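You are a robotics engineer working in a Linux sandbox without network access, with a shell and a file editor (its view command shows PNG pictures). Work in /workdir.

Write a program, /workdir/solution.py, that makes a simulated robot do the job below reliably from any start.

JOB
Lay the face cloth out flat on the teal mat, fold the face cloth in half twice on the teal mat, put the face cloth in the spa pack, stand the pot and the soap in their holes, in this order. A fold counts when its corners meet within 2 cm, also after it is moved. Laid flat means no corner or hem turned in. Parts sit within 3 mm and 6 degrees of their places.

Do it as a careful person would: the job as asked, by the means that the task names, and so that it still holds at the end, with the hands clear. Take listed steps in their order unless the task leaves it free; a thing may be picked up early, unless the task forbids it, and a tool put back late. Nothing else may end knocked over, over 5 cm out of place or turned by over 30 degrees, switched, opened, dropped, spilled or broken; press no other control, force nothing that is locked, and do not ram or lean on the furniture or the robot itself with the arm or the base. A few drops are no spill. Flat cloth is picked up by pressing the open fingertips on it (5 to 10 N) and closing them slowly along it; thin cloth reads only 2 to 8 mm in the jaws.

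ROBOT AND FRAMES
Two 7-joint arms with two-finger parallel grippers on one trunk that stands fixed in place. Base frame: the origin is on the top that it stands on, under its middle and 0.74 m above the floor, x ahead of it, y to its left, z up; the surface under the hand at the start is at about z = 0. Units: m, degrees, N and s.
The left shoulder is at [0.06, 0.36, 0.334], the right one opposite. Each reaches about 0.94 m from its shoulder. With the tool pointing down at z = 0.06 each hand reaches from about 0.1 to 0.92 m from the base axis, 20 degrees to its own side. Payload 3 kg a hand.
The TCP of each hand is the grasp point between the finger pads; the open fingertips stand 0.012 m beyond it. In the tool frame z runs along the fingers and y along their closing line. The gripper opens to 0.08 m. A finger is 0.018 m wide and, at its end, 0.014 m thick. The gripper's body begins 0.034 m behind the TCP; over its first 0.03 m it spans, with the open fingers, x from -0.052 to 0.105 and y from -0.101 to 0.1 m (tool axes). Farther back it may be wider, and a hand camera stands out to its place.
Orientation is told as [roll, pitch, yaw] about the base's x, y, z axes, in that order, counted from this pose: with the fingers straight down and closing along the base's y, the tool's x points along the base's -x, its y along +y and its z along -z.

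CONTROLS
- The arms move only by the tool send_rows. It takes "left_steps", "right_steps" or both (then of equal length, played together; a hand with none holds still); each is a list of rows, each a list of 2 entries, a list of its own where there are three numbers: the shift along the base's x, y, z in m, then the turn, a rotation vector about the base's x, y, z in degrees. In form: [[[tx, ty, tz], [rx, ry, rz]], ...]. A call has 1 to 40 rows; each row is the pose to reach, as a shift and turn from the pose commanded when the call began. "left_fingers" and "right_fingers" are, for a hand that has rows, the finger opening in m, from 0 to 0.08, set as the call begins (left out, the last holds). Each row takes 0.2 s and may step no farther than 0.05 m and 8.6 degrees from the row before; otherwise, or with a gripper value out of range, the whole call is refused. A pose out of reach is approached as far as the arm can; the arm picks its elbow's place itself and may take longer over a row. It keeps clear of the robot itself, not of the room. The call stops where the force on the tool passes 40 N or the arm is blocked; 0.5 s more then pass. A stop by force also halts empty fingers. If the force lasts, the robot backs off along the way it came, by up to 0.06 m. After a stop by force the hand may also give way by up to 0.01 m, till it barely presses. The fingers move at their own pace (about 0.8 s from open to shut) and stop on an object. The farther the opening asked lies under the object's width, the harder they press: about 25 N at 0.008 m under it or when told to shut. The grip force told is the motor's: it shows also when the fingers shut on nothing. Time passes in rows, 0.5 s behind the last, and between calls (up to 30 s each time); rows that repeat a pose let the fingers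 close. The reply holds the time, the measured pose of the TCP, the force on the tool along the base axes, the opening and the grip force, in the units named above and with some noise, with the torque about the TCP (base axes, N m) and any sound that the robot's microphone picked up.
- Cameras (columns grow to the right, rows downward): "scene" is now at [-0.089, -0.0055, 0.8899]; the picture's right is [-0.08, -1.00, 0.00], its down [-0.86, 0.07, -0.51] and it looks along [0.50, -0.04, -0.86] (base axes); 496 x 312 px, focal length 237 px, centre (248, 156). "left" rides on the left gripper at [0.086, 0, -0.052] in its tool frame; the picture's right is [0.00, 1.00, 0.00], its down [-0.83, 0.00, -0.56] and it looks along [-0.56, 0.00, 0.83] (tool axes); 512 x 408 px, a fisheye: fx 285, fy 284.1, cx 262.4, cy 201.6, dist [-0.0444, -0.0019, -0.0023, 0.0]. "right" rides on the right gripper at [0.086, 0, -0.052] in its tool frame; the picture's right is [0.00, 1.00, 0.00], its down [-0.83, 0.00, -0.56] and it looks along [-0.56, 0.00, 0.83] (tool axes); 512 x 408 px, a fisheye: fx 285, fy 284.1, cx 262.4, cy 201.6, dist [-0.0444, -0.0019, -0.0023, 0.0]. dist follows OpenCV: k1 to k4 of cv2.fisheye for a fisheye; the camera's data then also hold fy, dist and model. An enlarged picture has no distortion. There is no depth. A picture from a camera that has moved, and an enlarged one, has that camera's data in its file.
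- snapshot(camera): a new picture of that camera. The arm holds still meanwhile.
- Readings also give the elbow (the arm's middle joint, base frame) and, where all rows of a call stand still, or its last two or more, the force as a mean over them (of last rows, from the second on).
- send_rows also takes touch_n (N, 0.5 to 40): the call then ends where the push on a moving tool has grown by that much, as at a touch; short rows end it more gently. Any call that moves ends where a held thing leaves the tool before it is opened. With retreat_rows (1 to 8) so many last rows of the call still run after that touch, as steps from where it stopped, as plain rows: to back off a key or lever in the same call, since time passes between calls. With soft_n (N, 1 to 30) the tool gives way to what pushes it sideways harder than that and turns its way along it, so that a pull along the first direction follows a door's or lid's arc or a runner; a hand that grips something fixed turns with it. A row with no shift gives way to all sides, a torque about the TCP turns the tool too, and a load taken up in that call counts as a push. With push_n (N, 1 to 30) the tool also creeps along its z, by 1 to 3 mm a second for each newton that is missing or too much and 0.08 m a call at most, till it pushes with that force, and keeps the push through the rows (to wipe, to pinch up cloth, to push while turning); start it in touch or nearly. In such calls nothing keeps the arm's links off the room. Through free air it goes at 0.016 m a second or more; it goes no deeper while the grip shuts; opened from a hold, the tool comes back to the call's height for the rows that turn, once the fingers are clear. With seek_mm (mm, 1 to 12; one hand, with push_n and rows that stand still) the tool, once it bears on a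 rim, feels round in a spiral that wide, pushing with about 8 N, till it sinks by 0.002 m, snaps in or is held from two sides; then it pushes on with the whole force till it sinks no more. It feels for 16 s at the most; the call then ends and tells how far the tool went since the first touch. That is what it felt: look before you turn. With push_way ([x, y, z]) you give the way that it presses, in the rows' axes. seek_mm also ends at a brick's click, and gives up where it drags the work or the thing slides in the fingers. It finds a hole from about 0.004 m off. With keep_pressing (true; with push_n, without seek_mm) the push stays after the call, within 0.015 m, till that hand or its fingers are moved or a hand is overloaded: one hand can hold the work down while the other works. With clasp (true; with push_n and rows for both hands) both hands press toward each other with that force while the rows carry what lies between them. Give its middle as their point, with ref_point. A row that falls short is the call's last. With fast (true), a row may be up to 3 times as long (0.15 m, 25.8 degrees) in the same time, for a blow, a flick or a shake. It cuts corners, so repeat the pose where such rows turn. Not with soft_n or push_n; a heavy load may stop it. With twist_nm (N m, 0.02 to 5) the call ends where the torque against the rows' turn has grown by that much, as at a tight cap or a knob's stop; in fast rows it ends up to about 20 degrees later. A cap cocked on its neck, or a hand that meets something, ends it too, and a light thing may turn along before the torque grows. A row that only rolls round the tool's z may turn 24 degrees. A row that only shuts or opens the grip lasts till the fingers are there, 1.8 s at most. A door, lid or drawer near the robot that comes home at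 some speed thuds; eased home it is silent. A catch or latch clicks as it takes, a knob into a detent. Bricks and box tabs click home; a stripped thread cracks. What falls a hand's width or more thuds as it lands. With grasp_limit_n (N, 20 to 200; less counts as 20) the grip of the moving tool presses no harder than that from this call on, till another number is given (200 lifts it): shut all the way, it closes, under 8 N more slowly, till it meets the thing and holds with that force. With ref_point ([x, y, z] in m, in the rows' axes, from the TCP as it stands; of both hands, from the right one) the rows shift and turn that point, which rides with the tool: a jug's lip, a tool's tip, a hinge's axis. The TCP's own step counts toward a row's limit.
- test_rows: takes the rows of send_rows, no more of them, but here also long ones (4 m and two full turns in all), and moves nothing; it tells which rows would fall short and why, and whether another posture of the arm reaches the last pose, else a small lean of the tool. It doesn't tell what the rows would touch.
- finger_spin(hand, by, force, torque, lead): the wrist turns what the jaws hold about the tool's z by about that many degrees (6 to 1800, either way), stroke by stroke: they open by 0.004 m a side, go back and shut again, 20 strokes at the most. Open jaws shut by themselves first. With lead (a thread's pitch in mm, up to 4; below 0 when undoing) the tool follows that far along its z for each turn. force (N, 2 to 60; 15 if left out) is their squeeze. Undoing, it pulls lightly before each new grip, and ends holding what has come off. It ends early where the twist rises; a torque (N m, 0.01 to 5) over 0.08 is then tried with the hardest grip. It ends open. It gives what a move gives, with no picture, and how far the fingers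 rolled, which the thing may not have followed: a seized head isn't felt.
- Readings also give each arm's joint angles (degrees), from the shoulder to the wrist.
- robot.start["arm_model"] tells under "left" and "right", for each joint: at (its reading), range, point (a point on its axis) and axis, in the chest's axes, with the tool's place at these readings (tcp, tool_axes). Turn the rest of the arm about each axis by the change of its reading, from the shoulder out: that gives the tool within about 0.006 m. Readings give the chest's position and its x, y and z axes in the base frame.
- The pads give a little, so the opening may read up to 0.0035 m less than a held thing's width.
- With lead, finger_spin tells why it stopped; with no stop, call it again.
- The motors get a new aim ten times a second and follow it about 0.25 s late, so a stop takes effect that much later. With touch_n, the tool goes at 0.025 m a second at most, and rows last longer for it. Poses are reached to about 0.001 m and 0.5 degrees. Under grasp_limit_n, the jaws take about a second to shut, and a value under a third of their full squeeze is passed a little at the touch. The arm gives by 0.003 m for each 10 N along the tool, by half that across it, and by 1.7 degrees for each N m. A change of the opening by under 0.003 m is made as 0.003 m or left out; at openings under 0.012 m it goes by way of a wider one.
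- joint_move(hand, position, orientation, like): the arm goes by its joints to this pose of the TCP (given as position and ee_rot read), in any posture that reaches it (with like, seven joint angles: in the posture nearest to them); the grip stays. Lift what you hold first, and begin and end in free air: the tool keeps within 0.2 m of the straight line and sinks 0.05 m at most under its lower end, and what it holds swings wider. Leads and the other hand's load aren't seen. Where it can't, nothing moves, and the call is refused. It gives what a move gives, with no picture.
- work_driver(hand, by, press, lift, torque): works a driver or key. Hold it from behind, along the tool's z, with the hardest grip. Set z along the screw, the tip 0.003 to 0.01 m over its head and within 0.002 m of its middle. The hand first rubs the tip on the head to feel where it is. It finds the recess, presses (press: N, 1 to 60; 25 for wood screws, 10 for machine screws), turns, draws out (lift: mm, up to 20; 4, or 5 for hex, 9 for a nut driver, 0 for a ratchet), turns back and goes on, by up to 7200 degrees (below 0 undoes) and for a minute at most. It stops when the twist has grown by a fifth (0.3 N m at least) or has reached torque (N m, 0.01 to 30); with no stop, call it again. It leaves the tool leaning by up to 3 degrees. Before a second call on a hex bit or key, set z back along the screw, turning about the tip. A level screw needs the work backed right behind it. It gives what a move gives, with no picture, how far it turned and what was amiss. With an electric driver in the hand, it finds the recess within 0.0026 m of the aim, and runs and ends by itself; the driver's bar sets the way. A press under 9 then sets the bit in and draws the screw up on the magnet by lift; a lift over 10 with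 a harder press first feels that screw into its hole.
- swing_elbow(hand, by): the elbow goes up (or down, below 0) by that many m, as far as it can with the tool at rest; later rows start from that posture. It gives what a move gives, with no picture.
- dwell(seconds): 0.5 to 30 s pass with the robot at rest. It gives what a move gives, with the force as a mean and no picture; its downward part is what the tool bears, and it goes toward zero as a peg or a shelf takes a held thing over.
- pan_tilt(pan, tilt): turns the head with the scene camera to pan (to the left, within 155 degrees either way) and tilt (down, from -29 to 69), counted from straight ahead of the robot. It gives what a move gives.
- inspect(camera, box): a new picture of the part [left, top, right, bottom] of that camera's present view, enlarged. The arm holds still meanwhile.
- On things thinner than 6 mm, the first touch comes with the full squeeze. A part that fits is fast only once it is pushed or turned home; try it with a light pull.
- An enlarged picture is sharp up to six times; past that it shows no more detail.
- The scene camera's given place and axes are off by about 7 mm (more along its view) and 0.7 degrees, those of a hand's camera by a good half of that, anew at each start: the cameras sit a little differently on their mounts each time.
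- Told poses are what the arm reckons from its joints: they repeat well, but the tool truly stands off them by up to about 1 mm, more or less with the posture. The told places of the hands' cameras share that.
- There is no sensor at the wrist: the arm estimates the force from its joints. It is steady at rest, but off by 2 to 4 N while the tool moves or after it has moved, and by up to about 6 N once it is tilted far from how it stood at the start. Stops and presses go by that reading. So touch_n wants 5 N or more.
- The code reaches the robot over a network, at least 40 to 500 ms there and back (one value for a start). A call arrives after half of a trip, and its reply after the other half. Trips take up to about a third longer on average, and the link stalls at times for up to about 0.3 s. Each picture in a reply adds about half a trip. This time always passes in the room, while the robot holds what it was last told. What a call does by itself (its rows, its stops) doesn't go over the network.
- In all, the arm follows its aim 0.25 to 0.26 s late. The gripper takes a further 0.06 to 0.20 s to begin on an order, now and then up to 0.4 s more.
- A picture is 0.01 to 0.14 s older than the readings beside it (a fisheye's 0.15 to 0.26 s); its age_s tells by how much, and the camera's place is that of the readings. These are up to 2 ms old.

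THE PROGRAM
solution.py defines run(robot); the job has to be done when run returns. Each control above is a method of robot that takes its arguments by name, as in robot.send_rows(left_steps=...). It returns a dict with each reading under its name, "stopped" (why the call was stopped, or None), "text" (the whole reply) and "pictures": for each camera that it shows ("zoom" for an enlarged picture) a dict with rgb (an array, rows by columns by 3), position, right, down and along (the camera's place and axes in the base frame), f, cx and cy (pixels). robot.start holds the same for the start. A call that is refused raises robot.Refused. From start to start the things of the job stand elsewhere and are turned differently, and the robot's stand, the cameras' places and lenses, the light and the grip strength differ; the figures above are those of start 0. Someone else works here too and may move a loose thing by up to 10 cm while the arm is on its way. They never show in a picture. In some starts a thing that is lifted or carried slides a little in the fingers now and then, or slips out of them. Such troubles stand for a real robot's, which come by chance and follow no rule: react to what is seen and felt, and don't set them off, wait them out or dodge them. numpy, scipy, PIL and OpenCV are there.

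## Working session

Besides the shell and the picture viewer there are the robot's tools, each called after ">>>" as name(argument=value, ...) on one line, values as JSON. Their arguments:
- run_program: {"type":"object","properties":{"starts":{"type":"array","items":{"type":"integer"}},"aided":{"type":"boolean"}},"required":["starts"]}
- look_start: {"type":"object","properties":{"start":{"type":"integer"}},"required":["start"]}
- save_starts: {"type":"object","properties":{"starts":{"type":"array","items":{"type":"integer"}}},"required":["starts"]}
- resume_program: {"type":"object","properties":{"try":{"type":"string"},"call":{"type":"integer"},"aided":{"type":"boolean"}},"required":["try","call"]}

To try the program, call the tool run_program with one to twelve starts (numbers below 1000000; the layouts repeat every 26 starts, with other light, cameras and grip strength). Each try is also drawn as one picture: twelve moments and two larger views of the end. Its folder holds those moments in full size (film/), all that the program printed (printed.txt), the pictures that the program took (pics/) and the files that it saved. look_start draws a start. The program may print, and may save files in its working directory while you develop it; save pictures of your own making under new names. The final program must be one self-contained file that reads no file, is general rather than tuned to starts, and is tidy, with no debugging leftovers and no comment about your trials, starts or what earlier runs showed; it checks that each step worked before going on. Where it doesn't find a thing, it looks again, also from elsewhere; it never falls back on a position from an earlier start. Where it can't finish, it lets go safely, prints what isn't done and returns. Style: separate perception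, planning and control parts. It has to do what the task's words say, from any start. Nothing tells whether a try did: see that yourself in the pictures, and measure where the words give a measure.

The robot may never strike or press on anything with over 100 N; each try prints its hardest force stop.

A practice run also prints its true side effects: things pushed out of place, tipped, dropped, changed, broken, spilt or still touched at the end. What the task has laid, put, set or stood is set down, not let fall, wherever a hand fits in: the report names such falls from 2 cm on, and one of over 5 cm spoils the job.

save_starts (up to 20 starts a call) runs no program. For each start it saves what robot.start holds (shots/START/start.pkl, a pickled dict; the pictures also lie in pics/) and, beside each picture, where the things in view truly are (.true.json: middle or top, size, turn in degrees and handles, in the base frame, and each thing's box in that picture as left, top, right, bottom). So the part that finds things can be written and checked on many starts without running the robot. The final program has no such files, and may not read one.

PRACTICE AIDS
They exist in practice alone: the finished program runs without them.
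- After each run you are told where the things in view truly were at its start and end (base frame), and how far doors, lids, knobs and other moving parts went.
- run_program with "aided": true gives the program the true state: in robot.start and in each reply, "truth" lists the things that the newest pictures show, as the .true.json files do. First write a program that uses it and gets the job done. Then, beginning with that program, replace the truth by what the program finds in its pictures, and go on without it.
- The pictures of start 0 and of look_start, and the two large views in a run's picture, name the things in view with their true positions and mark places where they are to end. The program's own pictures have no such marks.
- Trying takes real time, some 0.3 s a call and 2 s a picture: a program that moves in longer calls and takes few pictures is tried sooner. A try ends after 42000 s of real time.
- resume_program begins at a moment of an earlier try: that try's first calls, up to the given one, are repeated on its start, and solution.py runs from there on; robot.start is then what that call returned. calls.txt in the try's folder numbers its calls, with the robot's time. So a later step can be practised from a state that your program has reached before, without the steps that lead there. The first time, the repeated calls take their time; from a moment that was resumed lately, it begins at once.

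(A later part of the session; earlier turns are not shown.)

```bash
cd /workdir; cat src/parts/f_job.py
```

```text
# ======================================================================================
# The job
# ======================================================================================

class ClothWork:
    """Takes the cloth from its tray to the pack."""
    LAYS = 30
    GAP_LIMITS = (0.0185,) * 2 + (0.019,) * 3 + (0.0195,) * 7 + (FOLD_TOLERANCE,) * 3 + (np.inf,) * 2

    def __init__(self, arms, lookout):
        self.arms, self.lookout = arms, lookout
        self.chance = np.random.default_rng(0)
        self.site = self.tray = self.pack = None
        self.tray_moved, self.tray_pushed = np.zeros(2), False
        self.last_held = []

    def choose_site(self):
        """A place near the mat's middle that leaves the fingers room beside the pack."""
        (x, y), self.pack = self.lookout.mat.centre, self.lookout.pack()
        beside_pack = self.pack.world(box_corners(PACK))[:, 1].min() - 0.195
        self.site = np.array([x, np.clip(beside_pack, y - 0.02, y + 0.01)])

    def see_tray(self):
        """Find the tray and note how far the last push took it; gives the cloth's outline if it is in there."""
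        before = self.tray
        self.tray, cloth = self.lookout.tray()
        if self.tray_pushed:
            self.tray_moved += self.tray.centre - before.centre
        self.tray_pushed = False
        return cloth

    def shove_tray(self, wanted, tolerance):
        """Move the tray till the shift that is still wanted is small; gives the cloth's outline if it is in there."""
        cloth = self.see_tray()
        for _ in range(3):
            shift = wanted()
            if length(shift) < tolerance:
                break
            path = shove_path(self.tray, shift)
            self.arms.visit('left', at_height(path[0], 0.065)['left'], 0.08)
            if not self.arms.feel_down(['left'], path[0]['left'][2]):
                self.tray_pushed = True
                self.lookout.last_seen['tray'] = replace(self.tray, centre=self.tray.centre + shift)
                with suppress(Setback):
                    self.arms.move(path, 0.02)
            cloth = self.see_tray()
        return cloth

    def clear_tray(self):
        return self.shove_tray(lambda: clearing_shift(self.tray, self.site), 0.011)

    def restore_tray(self):
        if length(self.tray_moved) > 0.025:
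            self.shove_tray(lambda: -self.tray_moved, 0.025)
        if length(self.tray_moved) > 0.045:
            raise Setback('the tray is not back in its place')

    def set_down(self):
        """Lay whatever the hands still hold of the cloth on the mat."""
        holding = [hand for hand in HANDS if self.arms.holds(hand)]
        if holding:
            hand, other = holding[0], HANDS[holding[0] == 'left']
            with suppress(Setback):
                self.arms.stay([other], 1, 0.05)
                self.arms.park([other])
            with suppress(Setback):
                self.drape(hand)

    def drape(self, hand):
        *lift, lay = draping_path(hand, self.arms.pose(hand), self.site)
        try:
            self.arms.carry(lift)
            self.arms.move([lay], 0.035)
        finally:
            self.let_go([hand])

    def let_go(self, hands, opening=0.05):
        self.arms.stay(hands, 1, opening)
        self.last_held = [self.arms.pose(hand)[:2] for hand in hands]

    def stretch(self, widest):
        """Draw the hands apart till the cloth between them is taut; gives the gap to keep."""
        left, right = self.arms.where(HANDS).values()
        self.arms.move([abreast((left + right)[:2] / 2, widest, left[2])], 0.005, touch_n=6)
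        return length((self.arms.pose('left') - self.arms.pose('right'))[:2]) - 0.004

    def lay(self, way, gap, inset, release):
        start, *path = laying_path(self.site, way, gap, inset, release)
        self.arms.carry([start])
        self.arms.move(path, 0.035)
        self.let_go(HANDS)

    def take_near_corner(self, near, far, opening):
        """The left hand takes the cloth's corner in the tray's near left angle, if it can reach it."""
        arms, tray = self.arms, self.tray
        arms.park(['right'])
        route = arms.first_in_reach(arms.route({'left': pose(near, 0.02, tray.yaw + turn, pitch)})
                                    for turn, pitch in ((-90, 0), (90, 0), (-90, 20), (90, -15)))
        if route is None:
            arms.park(['left'])
            return
        arms.travel(at_height(route[-1], 0.12), opening)
        outline = cloth_in_tray(arms.look('left'), tray)
        if outline is None or length(tray_grip(tray, outline, 1) - near) > 0.025:
            raise Setback('the cloth has moved')
        arms.pinch(route[-1], opening, inward=tray.centre)
        pulls = [[at_height(route[-1], 0.07), {'left': pose(aside_of(near, far), 0.10, tray.yaw - turn)}]
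                 for turn in (110, 150, 190, 250)]
        arms.carry(arms.first_in_reach(pulls) or pulls[0], 0.03)

    def take_far_corner(self, far, opening):
        arms, tray = self.arms, self.tray
        arms.travel({'right': pose(far - tray.axes[1] * 0.03, 0.16, tray.yaw + 90)}, opening)
        outline = cloth_in_tray(arms.look('right'), tray)
        if outline and length(tray_grip(tray, outline, -1) - far) < 0.04:
            far = tray_grip(tray, outline, -1)
        arms.pinch({'right': pose(far, 0, tray.yaw + 90)}, opening, inward=tray.centre)
        arms.carry([at_height(arms.where(['right']), 0.10)], 0.03)

    def lay_from_tray(self):
        """Take the two corners at the tray's left side, one after the other, and lay the cloth out."""
        outline = self.clear_tray()
        if outline is None:
            raise Setback('the cloth is not in the tray')
        near, far = tray_grip(self.tray, outline, 1), tray_grip(self.tray, outline, -1)
        self.take_near_corner(near, far, 0.036)
        self.take_far_corner(far, 0.04)
        if not self.arms.holds('left'):
            self.set_down()
            return
        left, right = (each[:2] for each in self.arms.where(HANDS).values())
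        middle, gap, line = (left + right) / 2, length(left - right), nearest_turn(heading(left - right), 150)
        self.arms.carry([abreast(middle + (0.03, 0.04), gap, 0.22, line - 15),
                         abreast(middle + (0.05, 0.08), gap, 0.34, max(90, line - 35)),
                         abreast(self.site - X * 0.14, gap, 0.34)])
        self.lay(1, self.stretch(0.29), 0.04, 0.065)

    def walls(self):
        return np.vstack([self.tray.world(box_outline(TRAY)[0]), self.pack.world(box_outline(PACK)[0])])

    def lay_again(self, outline, attempt, opening=0.036):
        """Take the cloth by what looks like a hem and lay it anew; failing that, draw it out by one corner."""
        arms = self.arms
        options = holds(outline, opening, self.walls(), self.last_held, lambda: self.chance.uniform(0, 0.3 * attempt))
        for hold in itertools.islice(options, 4 if outline.size[0] > 0.2 else 0):
            if arms.can_follow(arms.route(at_height(hold.waypoint, 0.02)) + lifting_path(hold, self.site)):
                self.last_held = [hold.left, hold.right]
                arms.pinch(hold.waypoint, opening, inward=outline.box.centre)
                hold = replace(hold, left=arms.pose('left')[:2], right=arms.pose('right')[:2])
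                arms.carry(lifting_path(hold, self.site))
                gap = length(hold.left - hold.right) if hold.is_hem else self.stretch(0.31)
                self.lay(hold.laying_way, gap, 0.003 + opening / 2, 0.05)
                return
        self.draw_out(outline)

    def draw_out(self, outline, opening=0.036):
        for spot, jaw_line in loose_spots(outline, opening, self.walls(), lambda: self.chance.uniform(0, 0.15)):
            hand = 'left' if spot[1] > self.site[1] - 0.12 else 'right'
            grip = {hand: pose(spot, 0.02, natural_yaw(hand, spot, heading(jaw_line) - 90, 180))}
            self.arms.make_way_for([hand])
            if self.arms.can_follow(self.arms.route(grip)):
                self.arms.pinch(grip, opening, inward=outline.box.centre)
                self.drape(hand)
                return
        raise Setback('the cloth lies out of reach')

    def lies_on_site(self, corners):
        frame = square_frame(corners)
        return abs(frame.yaw) < 20 and all(self.lookout.mat.covers(corner, (MAT, MAT)) for corner in corners)

    def flatten(self, outline):
        """Lay the cloth out till it is seen to lie flat on the mat; gives its outline and corners."""
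        areas = []
        for attempt in itertools.count():
            corners = outline and flat_corners(outline, 0.004 * (attempt > 3))
            if corners is not None and self.lies_on_site(corners):
                return outline, corners
            if attempt == self.LAYS:
                raise Setback('the cloth does not lie flat')
            areas.append(outline.area / CLOTH ** 2 if outline else 0)
            try:
                if outline is None or self.tray.covers(outline.box.centre, TRAY):
                    self.lay_from_tray()
                elif has_stalled(areas):
                    areas.clear()
                    self.draw_out(outline)
                else:
                    self.lay_again(outline, attempt)
            except Setback:
                self.set_down()
            outline = self.lookout.cloth(self.site)[0]

    def fold_once(self, outline, corners, frame):
        """Fold the flat cloth in half; gives the frame in which the strip should then lie."""
        grip, lift, lay = first_fold(outline, corners, frame, self.site)
        strip = Frame(self.site, 180 * round(frame.yaw / 180))
        self.arms.pinch(grip, 0.04)
        self.arms.carry(lift, 0.03)
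        self.arms.move(lay, 0.025)
        self.let_go(HANDS)
        self.arms.shift(HANDS, raised(-0.05 * strip.axes[0], 0.002))
        return strip

    def fold_twice(self, place, side):
        """Check the first fold and make the second; gives the frame in which the square should then lie."""
        for opening in (0.052, 0.06):
            strip = self.lookout.strip(place)
            check_strip(strip)
            self.arms.park(['right'])
            grip, path = second_fold(strip, side, opening)
            try:
                self.arms.pinch(grip, opening, 10, least=0.0068)
            except Setback:
                continue
            self.arms.move(path, 0.02)
            self.let_go(['left'], opening + 0.018)
            return Frame(strip.frame.world((0, -side * 0.085)), strip.frame.yaw)
        raise Setback('the fingers do not catch both layers of the strip')

    def smooth(self, square, side):
        above, down, along, up = smoothing_path(square, side)
        self.arms.visit('left', above['left'], 0.04)
        self.arms.move([down], 0.012)
        self.arms.move([along], 0.005)
        self.arms.move([up])

    def settle(self, place, side, limit):
        """Stroke the square smooth where its top has curled back; gives its frame and the gap between its corners."""
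        for strokes_left in (2, 1, 0):
            square = self.lookout.square(place)
            check_square(square)
            gap = np.inf if square.is_curled() else self.lookout.corners(square, -side).gap_on_mat()
            if gap < 0.03 or not strokes_left:
                break
            self.smooth(square, side)
            place = square.frame
        if gap > limit:
            raise Setback('the corners do not meet after the second fold')
        return square.frame, gap

    def stow(self, place, side):
        """Take the square into the pack; gives the frame in which it should then lie."""
        self.pack = self.lookout.pack()
        bay = bay_frame(self.pack)
        grip, peel = stowing_grip(self.lookout.square(place), side)
        over, *draw = stowing_path(bay, side)
        self.arms.pinch(grip, 0.08, 12, least=0.012)
        self.arms.carry([*peel, over], 0.035)
        self.arms.move(draw, 0.015)
        self.arms.unpinch('left', 0.06, -0.012 * bay.axes[0])
        return Frame(bay.centre, bay.yaw + side * 90, BAY_FLOOR)

    def check_stowed(self, place, side, limit):
        """The square must lie in the bay and still be folded; gives the gap between its corners."""
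        self.pack = self.lookout.pack()
        square = self.lookout.square(place)
        check_square(square)
        check_in_bay(square, self.pack)
        gap = self.lookout.corners(square, -side).gap_in_pack()
        if gap > limit:
            raise Setback('the corners do not meet in the pack')
        return gap

    def carry_out(self):
        """Flatten, fold, fold and stow; whatever comes out badly sends the cloth back to the first step.

        The first rounds leave a margin for errors of sight, and the last ones keep the folds as they come.
        """
        self.choose_site()
        trouble = None
        for limit in self.GAP_LIMITS:
            outline, corners = self.flatten(trouble and self.lookout.cloth(self.site)[0])
            frame, side = folding_order(outline, corners)
            try:
                place = self.fold_twice(self.fold_once(outline, corners, frame), side)
                place, gap = self.settle(place, side, limit)
                gap = max(gap, self.check_stowed(self.stow(place, side), side, limit))
            except Setback as setback:
                trouble = setback
                self.set_down()
                continue
            if gap > FOLD_TOLERANCE:
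                print('Not done: the cloth is in the pack, but its corners are not seen to meet within 2 cm')
            return
        raise trouble


class PartWork:
    """Stands the pot or the soap in its hole."""
    TRIES = 14

    def __init__(self, arms, lookout, part):
        self.arms, self.lookout, self.part = arms, lookout, part
        self.pack = None
        self.misses = 0

    def is_in(self, hand):
        return self.arms.holds(hand) and self.arms.width(hand) > self.part.height - 0.005

    def note_at(self, hand):
        self.lookout.last_seen[self.part.name] = Frame(self.arms.pose(hand)[:2])

    def walls(self):
        return self.pack.world(box_outline(PACK)[0])

    def obstacles(self):
        points = [self.walls()]
        if self.part is POT:
            with suppress(Setback):
                points.append(self.lookout.part(SOAP).world(SOAP.outline()[0]))
        return np.vstack(points)

    def can_lift_from(self, hand, path):
        self.arms.make_way_for([hand])
        return self.arms.can_follow([*self.arms.route(path[0]), *path[1:], at_least(path[-1], SAFE_HEIGHT)])

    def choose_grasp(self, frame, obstacles, opening):
        liked = seating_yaw(self.pack, self.part)
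        for hand in HANDS:
            for yaw in grasping_yaws(hand, self.part, frame, obstacles, opening, liked):
                if self.can_lift_from(hand, grasping_path(hand, frame, yaw)):
                    return hand, yaw
        raise Setback(f'the {self.part.name} is out of reach')

    def choose_righting(self, lie):
        """The best grip that is in reach, if there is any; after a miss, the next one."""
        options = rightings(lie, self.walls())
        skip = self.misses % max(len(options), 1)
        return next(((hand, righting) for hand in HANDS for righting in options[skip:] + options[:skip]
                     if self.can_lift_from(hand, solo(hand, righting.grip))), None)

    def grasp(self, hand, narrowest, widest):
        self.arms.stay([hand], 3, 0, grasp_limit_n=20)
        if not narrowest < self.arms.width(hand) < widest:
            self.let_go(hand, max(widest - self.arms.width(hand), 0.008))
            raise Setback(f'the fingers missed the {self.part.name}')

    def pick(self, hand, frame, yaw, opening):
        """Grasp the part; gives how it is seen to sit in the fingers."""
        arms, part = self.arms, self.part
        arms.travel(grasping_path(hand, frame, yaw)[0])
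        frame, share = fit_part([arms.look(hand)], part, frame)
        if not part.is_round:
            yaw = nearest_turn(frame.yaw - 90, yaw, 180)
        arms.move(grasping_path(hand, frame, yaw)[1:2], opening=opening)
        again, share_again = fit_part([arms.look(hand)], part, frame)
        if min(share, share_again) < 0.45 or length(again.centre - frame.centre) > 0.006:
            raise Setback(f'the {part.name} has moved')
        arms.feel_down([hand], frame.z + GRIP_HEIGHT)
        if arms.pose(hand)[2] > frame.z + GRIP_HEIGHT + 0.005:
            raise Setback(f'the fingers do not fit round the {part.name}')
        self.grasp(hand, part.size[0] - 0.004, part.size[0] + 0.004)
        return self.lookout.held(hand, part)

    def sink(self):
        """Lower the part till it bears on something; gives how far it then stands above the hole's floor."""
        seated = HOLE_FLOOR + GRIP_HEIGHT
        self.arms.feel_down(['left'], seated - 0.002)
        return self.arms.pose('left')[2] - seated

    def rub_in(self):
        """Press the part down and move it to and fro along the jaws, so that an end on the rim slips off."""
        here = self.arms.pose('left')
        self.arms.send(solo('left', *[here + (*unit(here[3]) * shift, 0, 0, 0, 0)
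                                      for shift in (0, 0.002, 0.004, 0.002, -0.001, -0.004, -0.002, 0)]), push_n=6)

    def insert(self, grasped):
        arms, part = self.arms, self.part
        here, yaw = arms.pose('left'), seating_yaw(self.pack, part)
        places = way_to_hole(self.pack, part, here[:2])
        arms.carry(carrying_path('left', places, here[3], yaw), 0.03)
        held = self.lookout.held('left', part)
        slide = 0.0 if held is None or grasped is None else held[0] - grasped[0]
        goal = places[-1] - unit(yaw) * slide * (abs(slide) > 0.0025)
        arms.move(solo('left', pose(goal, 0.06, yaw)), 0.01)
        proud = self.sink()
        if proud > 0.009:
            arms.stay(['left'], 3, push_n=8, seek_mm=5)
            proud = self.sink()
        if proud > 0.003:
            self.rub_in()
            proud = self.sink()
        if proud > 0.009:
            raise Setback(f'the {part.name} does not go into its hole')
        self.let_go('left')

    def let_go(self, hand, widen=0.008):
        self.note_at(hand)
        self.arms.stay([hand], 3, min(self.arms.width(hand) + widen, 0.08))
        self.arms.rise([hand], 0.04)

    def set_on_mat(self, hand, righting=None):
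        """Set the held part down where the left hand takes it with ease, righting it if it was taken askew."""
        arms = self.arms
        here, handy = arms.pose(hand), self.lookout.mat.world((-0.08, 0.08))
        places, yaw = [here[:2], handy], heading(handy - SHOULDER[hand])
        if self.pack.covers(here[:2], PACK):
            places[1:] = way_to_hole(self.pack, self.part, handy)[-2::-1]
        grip_height = righting.grip_height if righting else lambda pitch: GRIP_HEIGHT
        try:
            arms.carry(carrying_path(hand, places, here[3], yaw, grip_height(0)), 0.03)
            if righting:
                turns = [righting.turning_path(hand, handy, inward) for inward in (-35, -70, 0)]
                arms.carry(arms.first_in_reach(turns) or turns[0][:1], 0.02)
        finally:
            if self.is_in(hand):
                arms.feel_down([hand], grip_height(arms.pose(hand)[4]) - 0.005)
            self.let_go(hand, 0.012)

    def stand_up(self, hand, righting):
        """Take the part as it lies and stand it on the mat; tells whether the fingers had room to take it."""
        arms = self.arms
        self.misses += 1
        arms.travel(at_height({hand: righting.grip}, righting.lie.top[2] + 0.024), righting.opening)
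        if arms.feel_down([hand], righting.grip[2]):
            arms.rise([hand], 0.002)
        righting = replace(righting, grip=arms.pose(hand))
        if not righting.bites:
            return False
        self.grasp(hand, self.part.height - 0.005, righting.opening - 0.002)
        self.misses = 0
        self.set_on_mat(hand, righting)
        return True

    def nudge(self, lie):
        arms, path = self.arms, nudging_path(lie, self.pack, self.walls())
        arms.visit('left', path[0] + (0, 0, 0.03, 0, 0, 0), 0)
        if arms.feel_down(['left'], path[0][2] - 0.015):
            arms.send([at_height(waypoint, arms.pose('left')[2]) for waypoint in solo('left', *path)], push_n=7)
        arms.rise(['left'], 0.04)
        self.note_at('left')

    def is_seated(self):
        """Whether the part is seen at its hole and its top is felt to be as low as it belongs."""
        arms, part, pack = self.arms, self.part, self.pack
        hole, yaw = pack.world(part.hole), seating_yaw(pack, part)
        frame, share = fit_part([self.lookout.close_up(hole, yaw)], part, Frame(hole, pack.yaw, HOLE_FLOOR))
        if share < 0.4 or length(frame.centre - hole) > 0.008:
            return False
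        top = HOLE_FLOOR + part.height + FINGERTIP
        arms.move(solo('left', pose(hole, top + 0.025, yaw)), opening=0)
        touched = arms.feel_down(['left'], top - 0.004)
        felt = arms.pose('left')[2]
        arms.rise(['left'], 0.04)
        return touched and felt < top + 0.003

    def bring_home(self):
        """Take the part from where it stands on the table; tells whether it sits in its hole afterwards."""
        part = self.part
        obstacles, frame = self.obstacles(), self.lookout.part(part)
        self.pack = self.lookout.hole(self.pack, part)
        opening = part.size[0] + 0.018
        hand, yaw = self.choose_grasp(frame, obstacles, opening)
        grasped = self.pick(hand, frame, yaw, opening)
        if hand == 'right':
            self.set_on_mat(hand)
            return False
        self.insert(grasped)
        return self.is_seated()

    def try_again(self):
        """See how the part has come to lie and go on from there; tells whether it sits in its hole afterwards."""
        lie = self.lookout.lie(self.part)
        is_upright = lie.tilt < 20
        if is_upright and length(lie.centre - self.pack.world(self.part.hole)) < 0.008 and self.is_seated():
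            return True
        has_room = not self.pack.covers(lie.centre, np.array(PACK) + 0.05)
        if is_upright and has_room and lie.middle[2] < self.part.height / 2 + 0.009:
            return self.bring_home()
        choice = self.choose_righting(lie)
        if choice is None or not self.stand_up(*choice):
            self.nudge(lie)
        return False

    def recover(self):
        """Set down what is still held, note where a lost part fell, and ease the arm's posture."""
        for hand in HANDS:
            if self.is_in(hand):
                with suppress(Setback):
                    self.set_on_mat(hand)
            elif self.arms.shut[hand] and self.arms.pose(hand)[2] < SAFE_HEIGHT:
                self.note_at(hand)
        with suppress(Setback):
            self.arms.unwind('left')

    def carry_out(self):
        trouble = None
        for attempt in [self.bring_home] + [self.try_again] * self.TRIES:
            try:
                self.pack = self.lookout.pack()
                if attempt():
                    return
            except Setback as setback:
                trouble = setback
                self.recover()
        raise trouble or Setback(f'the {self.part.name} does not sit in its hole')


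def work_through(*steps):
    """Do the steps in their order; where one fails, stop and tell what is left undone."""
    for index, (name, step) in enumerate(steps):
        try:
            step()
        except Exception as trouble:
            print(f'Not done: {name} ({trouble})', *(f'Not done: {later}' for later, _ in steps[index + 1:]), sep='\n')
            return


def run(robot):
    arms = Arms(robot)
    lookout = Lookout(arms)
    cloth = ClothWork(arms, lookout)
    work_through(('find the mat', lookout.survey),
                 ('lay out, fold and stow the cloth', cloth.carry_out),
                 ('stand the pot in its hole', PartWork(arms, lookout, POT).carry_out),
                 ('stand the soap in its hole', PartWork(arms, lookout, SOAP).carry_out))
    work_through(('put the tray back', cloth.restore_tray))
    work_through(('take the hands clear', arms.park))
```

```bash
cd /workdir; cat src/parts/a_head.py src/parts/e_arms.py
```

```text
"""Lay the face cloth flat, fold it twice, put it in the spa pack, then stand the pot and the soap in it."""
import itertools
from contextlib import suppress
from dataclasses import dataclass, field, replace
from functools import cached_property

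import cv2
import numpy as np
from scipy.ndimage import gaussian_filter1d, gaussian_gradient_magnitude, map_coordinates, maximum_filter1d
from scipy.optimize import differential_evolution, least_squares
from scipy.spatial.transform import Rotation

# Sizes of the things, in metres. The first of two lengths runs along the thing's heading.
MAT = 0.39
CLOTH = 0.30
LAYER = 0.006
TRAY, TRAY_RIM = (0.19, 0.21), 0.04
PACK, PACK_RIM = (0.286, 0.212), 0.035
BAY, BAY_FLOOR = (-0.038, 0.0), 0.004
INSERT_TOP, HOLE_FLOOR = 0.022, 0.008
LID = 0.009
FOLD_TOLERANCE = 0.02

HANDS = ('left', 'right')
SHOULDER = {'left': np.array([0.06, 0.36]), 'right': np.array([0.06, -0.36])}
WORKSPACE = ((0.12, 0.74), (-0.62, 0.72))


class Setback(Exception):
    """A step did not come off."""


# ======================================================================================
# Plane geometry
# ======================================================================================

def unit(degrees):
    return np.array([np.cos(np.radians(degrees)), np.sin(np.radians(degrees))])


def heading(vector):
    return float(np.degrees(np.arctan2(vector[1], vector[0])))


def length(vector):
    return float(np.linalg.norm(vector))


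def direction(vector):
    return np.asarray(vector, float) / max(length(vector), 1e-9)


def left_of(vector):
    return np.array([-vector[1], vector[0]])


def nearest_turn(angle, target, period=360):
    """The angle, changed by whole periods to lie nearest to the target."""
    return target + (angle - target + period / 2) % period - period / 2


def raised(points, z):
    points = np.asarray(points, float)
    return np.concatenate([points, np.broadcast_to(z, points.shape[:-1])[..., None]], -1)


@dataclass(frozen=True)
class Frame:
    """Where a thing stands, how it is turned, and the height of its foot."""
    centre: np.ndarray
    yaw: float = 0.0
    z: float = 0.0

    @property
    def axes(self):
        return np.array([unit(self.yaw), unit(self.yaw + 90)])

    def world(self, local):
        return self.centre + np.asarray(local, float) @ self.axes

    def local(self, world):
        return (np.asarray(world, float) - self.centre) @ self.axes.T

    def covers(self, point, size):
        return bool((np.abs(self.local(point)) < np.asarray(size) / 2).all())


def outermost(points, degrees):
    return points[np.argmax(points @ unit(degrees))]


def clearance(point, obstacles):
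    return float(np.linalg.norm(obstacles - point, axis=1).min())


def box_corners(size):
    return np.array([(1, 1), (-1, 1), (-1, -1), (1, -1)]) * np.asarray(size) / 2


def box_outline(size, at=(0, 0), margin=0.003, step=0.003):
    """Points along the sides of a rectangle, and their outward normals."""
    points, normals = [], []
    corners = box_corners(size) + at
    for a, b in zip(corners, np.roll(corners, -1, 0)):
        along = np.arange(margin, length(b - a) - margin + 1e-9, step)
        points += [a + direction(b - a) * s for s in along]
        normals += [-left_of(direction(b - a))] * len(along)
    return np.array(points), np.array(normals)


def round_outline(diameter, at=(0, 0)):
    normals = np.array([unit(angle) for angle in range(0, 360, 6)])
    return normals * diameter / 2 + at, normals


def enclosing_box(points):
    """The smallest rectangle round the points, as a frame along its longer side, and its size."""
    centre, size, angle = cv2.minAreaRect(np.asarray(points, np.float32) * 1000)
    if size[0] < size[1]:
        size, angle = size[::-1], angle + 90
    return Frame(np.array(centre) / 1000, angle), np.array(size) / 1000


@dataclass(frozen=True)
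class Part:
    """A thing that is to stand in a hole of the pack. The jaw line, from the pack's heading, has room there."""
    name: str
    colour: str
    size: tuple
    height: float
    hole: tuple
    hole_size: tuple
    jaw_line: float

    @property
    def is_round(self):
        return self.size[0] == self.size[1]

    def outline(self):
        return round_outline(self.size[0]) if self.is_round else box_outline(self.size, step=0.002)

    def surface(self, step=0.004):
        """Evenly spread points all over the part, told from its middle, and their normals."""
        ring, outward = (each[::2] for each in self.outline())
        face = Grid.around(np.zeros(2), 12.5 * step, step).xy.reshape(-1, 2)
        face = face[(face @ outward.T < (ring * outward).sum(1)).all(1)]
        levels = np.linspace(step - self.height, self.height - step, round(self.height / step)) / 2
        points = [raised(ring, z) for z in levels] + [raised(face, sign * self.height / 2) for sign in (1, -1)]
        normals = [raised(outward, 0)] * len(levels) + [raised(0 * face, sign) for sign in (1, -1)]
        return np.vstack(points), np.vstack(normals)

    def hole_outline(self):
        if self.is_round:
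            return round_outline(self.hole_size[0], self.hole)
        return box_outline(self.hole_size, self.hole, step=0.002)


POT = Part('pot', 'blue', (0.035, 0.035), 0.032, (0.1033, -0.0516), (0.039, 0.039), 90)
SOAP = Part('soap', 'yellow', (0.033, 0.085), 0.027, (0.1033, 0.036), (0.037, 0.089), 0)



# ======================================================================================
# Control
# ======================================================================================

class Arms:
    """The robot, led by paths."""

    def __init__(self, robot):
        self.robot, self.state = robot, dict(robot.start)
        self.cameras = {name: Camera() for name in ('scene', *HANDS)}
        self.at_rest = True
        self.shut = dict.fromkeys(HANDS, False)

    def call(self, control, **arguments):
        try:
            reply = getattr(self.robot, control)(**arguments)
        except self.robot.Refused as refusal:
            raise Setback(f'{control} was refused: {refusal}') from refusal
        self.state.update(reply)
        return reply

    def pose(self, hand):
        position, (roll, pitch, yaw) = np.array(self.state[f'{hand}_position']), self.state[f'{hand}_ee_rot']
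        return np.array([*position, natural_yaw(hand, position[:2], yaw), pitch, roll])

    def where(self, hands):
        return {hand: self.pose(hand) for hand in hands}

    def width(self, hand):
        return self.state[f'{hand}_width']

    def holds(self, hand):
        return self.shut[hand] and self.width(hand) > 0.0018

    def look(self, camera):
        """A picture, taken once the arms have come to rest."""
        if not self.at_rest:
            self.call('dwell', seconds=0.5)
            self.at_rest = True
        picture = self.call('snapshot', camera=camera)['pictures'][camera]
        return View(picture, self.cameras[camera], orientation(self.pose(camera)) if camera in HANDS else None)

    def enlarge(self, hand, view, points):
        """A sharper picture of the part of the hand's present view that shows the points."""
        pixels = np.clip(view.project(points), 0, np.array(view.rgb.shape[1::-1]) - 1).astype(int)
        box = [*pixels.min(0).tolist(), *pixels.max(0).tolist()]
        return View(self.call('inspect', camera=hand, box=box)['pictures']['zoom'], view.camera, view.wrist)

    def fill_in(self, path, step, turn):
        path = [{hand: np.array([*each[:3], natural_yaw(hand, each[:2], each[3]), *each[4:]])
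                 for hand, each in waypoint.items()} for waypoint in path]
        return interpolate([self.where(path[0]), *path], step, turn)

    def can_follow(self, path):
        rows = as_rows(self.fill_in(path, 0.15, 40)[:40], self.where(path[0]))
        return 'fall short' not in self.call('test_rows', **rows)['text']

    def first_in_reach(self, paths):
        return next(filter(self.can_follow, paths), None)

    def send(self, waypoints, opening=None, **options):
        """One call's worth of waypoints; tells whether the call ended early, at a touch that was asked for."""
        rows = as_rows(waypoints, self.where(waypoints[0]))
        fingers = {} if opening is None else {f'{hand}_fingers': float(opening) for hand in waypoints[0]}
        self.at_rest = False
        reason = self.call('send_rows', **rows, **fingers, **options)['stopped']
        if opening is not None:
            self.shut.update(dict.fromkeys(waypoints[0], opening == 0))
        if reason and ('left the tool' in reason or not {'touch_n', 'seek_mm'} & set(options)):
            raise Setback(reason)
        return bool(reason)

    def move(self, path, step=0.04, opening=None, **options):
        """Follow the path, closely where it ends near the table; tells whether a touch ended the move."""
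        waypoints = self.fill_in(path, step, 8)
        for first in range(0, len(waypoints), 40):
            batch = waypoints[first:first + 40]
            if self.send(batch, None if first else opening, **options):
                return True
            for hand, goal in batch[-1].items():
                if length((self.pose(hand) - goal)[:3]) > (0.012 if goal[2] < 0.14 else 0.04):
                    raise Setback('a pose is out of reach')
        return False

    def stay(self, hands, rows=1, opening=None, **options):
        return self.send([self.where(hands)] * rows, opening, **options)

    def route(self, goal):
        return [at_least(self.where(goal), SAFE_HEIGHT), at_least(goal, SAFE_HEIGHT), goal]

    def carry(self, path, step=0.04):
        """Follow the path with something in every hand that moves."""
        self.move(path, step)
        if not all(map(self.holds, path[0])):
            raise Setback('the fingers lost their hold')

    def unwind(self, hand):
        """Park the hand with the arm in a posture like its first one."""
        with suppress(Setback):
            self.move([at_least(self.where([hand]), 0.2)])
        x, y, z, yaw, pitch, roll = PARKED[hand].tolist()
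        self.at_rest = False
        self.call('joint_move', hand=hand, position=[x, y, z], orientation=[roll, pitch, yaw],
                  like=list(self.robot.start[f'{hand}_joint angles']))

    def travel(self, goal, opening=None):
        """Go there by way of a safe height; an arm that gets stuck sets out again from a better posture."""
        try:
            self.move(self.route(goal), 0.045, opening)
        except Setback:
            for hand in goal:
                self.unwind(hand)
            self.move(self.route(goal), 0.045, opening)

    def park(self, hands=HANDS):
        away = {hand: PARKED[hand] for hand in hands if length((self.pose(hand) - PARKED[hand])[:3]) > 0.02}
        if away:
            self.travel(away)

    def make_way_for(self, hands):
        self.park([hand for hand in HANDS if hand not in hands])

    def visit(self, hand, goal, opening=None):
        """One hand goes there, with the other one out of its way."""
        self.make_way_for([hand])
        self.travel({hand: goal}, opening)

    def feel_down(self, hands, floor):
        """Go straight down till the hands touch something or reach the floor; tells whether they touched."""
        return self.move([at_height(self.where(hands), floor)], 0.01, touch_n=6)

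    def shift(self, hands, by, step=0.02, opening=None):
        self.move([{hand: each + (*by, 0, 0, 0) for hand, each in self.where(hands).items()}], step, opening)

    def rise(self, hands, by):
        self.shift(hands, (0, 0, by))

    def gather(self, hands, push):
        """Press the open fingertips on the cloth below and close them along it."""
        self.feel_down(hands, FINGERTIP + 0.003)
        for _ in range(4):
            before = self.where(hands)
            self.stay(hands, 3, push_n=push)
            if all(before[hand][2] - self.pose(hand)[2] < 0.004 for hand in hands):
                break
        if any(self.pose(hand)[2] > FINGERTIP + 0.031 for hand in hands):
            raise Setback('something hard is under the fingers')
        self.stay(hands, 1, 0, push_n=push)
        stalled = [hand for hand in hands if self.state[f'{hand}_grip_force'] < 12]
        if stalled:
            self.rise(stalled, 0.002)
            self.stay(stalled, 2, 0)

    def pinch(self, grip, opening, push=8, least=0.0025, inward=None):
        """Pinch up that much cloth. Given a point to move towards, a hand that misses tries again, wider."""
        self.travel(at_height(grip, 0.065), opening)
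        hands = list(grip)
        for retries in range(0 if inward is None else 2, -1, -1):
            self.gather(hands, push)
            hands = [hand for hand in hands if self.width(hand) < least]
            if not hands:
                return
            self.stay(hands, 1, opening)
            self.rise(hands, 0.025)
            if retries:
                opening += 0.012
                self.move([{hand: each + (*direction(inward - each[:2]) * 0.011, 0, 0, 0, 0)
                            for hand, each in self.where(hands).items()}], opening=opening)
        self.stay(list(grip), 1, opening)
        raise Setback('the fingers caught too little of the cloth')

    def unpinch(self, hand, opening, shift, push=7):
        """Press the held cloth down and spread it again with the opening fingers, moving on by the shift."""
        self.stay([hand], 1, push_n=push)
        here = self.pose(hand)
        self.send(solo(hand, *[here + (*shift * share, 0, 0, 0, 0) for share in (0, 0.33, 0.67, 1, 1)]), opening, push_n=push)
        self.rise([hand], 0.04)


class Lookout:
    """Takes the cameras to where they can find and measure things."""

    def __init__(self, arms):
        self.arms = arms
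        self.mat = None
        self.last_seen = {}

    def wide_views(self):
        """Views of the table from one place after another."""
        yield self.arms.look('scene')
        self.arms.park()
        yield self.arms.look('scene')
        for hand, places in (('left', ((0.42, 0.30), (0.52, 0.50), (0.50, 0.0))), ('right', ((0.42, -0.33),))):
            for place in places:
                self.arms.visit(hand, overhead(np.array(place), 0.33, 0))
                yield self.arms.look(hand)

    def locate(self, name, spot, measure):
        """Measure the thing where it was last seen, else wherever a wide view spots it."""
        for guess in itertools.chain([self.last_seen.get(name)], map(spot, self.wide_views())):
            found = None if guess is None else measure(guess)
            if found is not None:
                self.last_seen[name] = found
                return found
        raise Setback(f'the {name} is nowhere to be seen')

    def above(self, point, z=0.25, beyond=0.0):
        """A view from above the point, or from beyond it, so that the fingers hide less of what lies there."""
        hand, yaw = ('left', 0) if point[1] > self.mat.centre[1] - 0.15 else ('right', 90)
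        x, y, z, yaw, pitch, _ = overhead(point + unit(yaw) * beyond, z, yaw)
        self.arms.visit(hand, pose(within_reach(hand, np.array([x, y]), z), z, yaw, pitch))
        return self.arms.look(hand)

    def both_above(self, point, yaw=90, pitch=0):
        self.arms.travel({hand: pose(point + Y * side * 0.145, 0.29, -side * yaw, pitch)
                          for hand, side in zip(HANDS, (1, -1))})
        return [self.arms.look(hand) for hand in HANDS]

    def survey(self):
        """Find the mat, and by its edges how the hands' cameras sit."""
        def measure(mat):
            views = self.both_above(mat.centre + X * 0.06, 0, 15)
            views += self.both_above(mat.centre, 90) + self.both_above(mat.centre, 170)
            return calibrate(views, mat)

        self.mat = self.locate('mat', find_mat, measure)

    @staticmethod
    def home_in(guess, look, spot):
        """Look at the guess till what is spotted lies there; gives its frame, or None, and the last view."""
        for _ in range(3):
            view = look(guess.centre)
            found = spot(view, guess.centre)
            if found is None or length(found.centre - guess.centre) < 0.04:
                return found, view
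            guess = found
        return None, view

    def pack(self):
        def measure(guess):
            pack, view = self.home_in(guess, self.above, lambda view, _: find_pack(view))
            return pack and fit_pack(view, pack)

        return self.locate('pack', find_pack, measure)

    def tray(self):
        """The tray's frame, and the cloth's outline if it lies in there. From afar, the cloth marks the tray."""
        cloth = None

        def spot(view):
            outline = find_cloth([view], TRAY_RIM / 2)
            return outline and outline.box

        def measure(guess):
            nonlocal cloth
            tray, view = self.home_in(guess, self.above, find_tray)
            cloth = tray and cloth_in_tray(view, tray)
            return tray

        return self.locate('tray', spot, measure), cloth

    def cloth(self, near):
        """The cloth's outline, and the views that it comes from."""
        views = self.both_above(near)
        seen = find_cloth(views, LAYER)
        if seen is None or length(seen.box.centre - near) > 0.15:
            views = []
            for view in self.wide_views():
                seen = find_cloth([view], 3 * LAYER)
                if seen is not None:
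                    views = [self.above(seen.box.centre, 0.3, 0.06)]
                    break
        outline = views and find_cloth(views, LAYER - 0.001, Grid.around(seen.box.centre, 0.26, 0.001))
        if not outline:
            raise Setback('the cloth is nowhere to be seen')
        return outline, views

    def strip(self, guess):
        """The cloth folded once."""
        outline, views = self.cloth(guess.centre)
        return Stack.seen(views, replace(guess, centre=outline.box.centre), 2)

    def square(self, guess):
        """The cloth folded twice, from straight above."""
        for _ in range(3):
            self.arms.visit('left', overhead(guess.centre + X * 0.01, 0.19, -170, 20))
            square = Stack.seen([self.arms.look('left')], guess, 4)
            if length(square.frame.centre - guess.centre) < 0.04:
                return square
            guess = square.frame
        raise Setback('the folded cloth is not where it was left')

    def corners(self, square, side):
        """The square's corners on that side, seen from above and then from outside."""
        frame, tip, outward, views = square.frame, square.tip(side), np.array([1, side]), []
        hand, yaw = ('left', -90) if frame.world(tip)[1] > -0.06 else ('right', 90)
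        patch = raised(frame.world(tip - outward * 0.02 + box_corners((0.08, 0.08))), square.top / 2)
        for lean in ((0, 0), (0.06, 0.06), (0.085, -0.02), (-0.02, 0.085)):
            self.arms.visit(hand, overhead(frame.world(tip + outward * (np.array(lean) - 0.005)), 0.15, yaw, 20))
            views.append(self.arms.enlarge(hand, self.arms.look(hand), patch))
        return Corners(square, side, views)

    def close_up(self, point, yaw):
        self.arms.visit('left', overhead(point, SAFE_HEIGHT, yaw))
        return self.arms.look('left')

    def hole(self, pack, part):
        """The pack's frame as it best tells the part's hole."""
        view = self.close_up(pack.world(part.hole), seating_yaw(pack, part))
        return fit_hole(view, pack, part) or pack

    def from_beside(self, point, offset, z):
        """A view of the point from that far beyond it and to its left, as the arm reaches out."""
        hand = 'left' if length(point - SHOULDER['left']) > 0.24 else 'right'
        frame = Frame(point, heading(point - SHOULDER[hand]))
        with suppress(Setback):
            self.arms.visit(hand, overhead(frame.world(offset), z, frame.yaw))
        return self.arms.look(hand)

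    def part(self, part):
        """Where the part stands upright on the table."""
        def spot(view, _=None):
            return spot_part(view, part, part.height)

        def measure(guess):
            guess, view = self.home_in(guess, lambda point: self.from_beside(point, (0, -0.06), 0.15), spot)
            if guess is None:
                return None
            frame, share = fit_part([view, self.from_beside(guess.centre, (0, 0.06), 0.15)], part, guess, lift=True)
            return replace(frame, z=0.0) if share > 0.45 else None

        return self.locate(part.name, spot, measure)

    def lie(self, part):
        """How the part lies, from three slanting views."""
        def look(point):
            return [self.from_beside(point, offset, 0.11) for offset in ((0, 0.11), (-0.08, 0), (0, -0.11))]

        def spot(views, _):
            spots = [frame.centre for frame in (spot_part(view, part, part.height) for view in views) if frame]
            return Frame(np.median(spots, 0)) if spots else None

        def measure(guess):
            guess, views = self.home_in(guess, look, spot)
            return guess and fit_lie(views, part, guess.centre)

        return self.locate(part.name, lambda view: spot_part(view, part, part.height), measure)

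    def held(self, hand, part):
        """Where the part sits in the hand, from the grasp point, along and across the jaws."""
        x, y, z, yaw = self.arms.pose(hand)[:4]
        jaws = Frame(np.array([x, y]), yaw)
        frame, share = fit_part([self.arms.look(hand)], part, Frame(jaws.centre, yaw + 90, z - GRIP_HEIGHT), True)
        return jaws.local(frame.centre) if share > 0.5 else None
```

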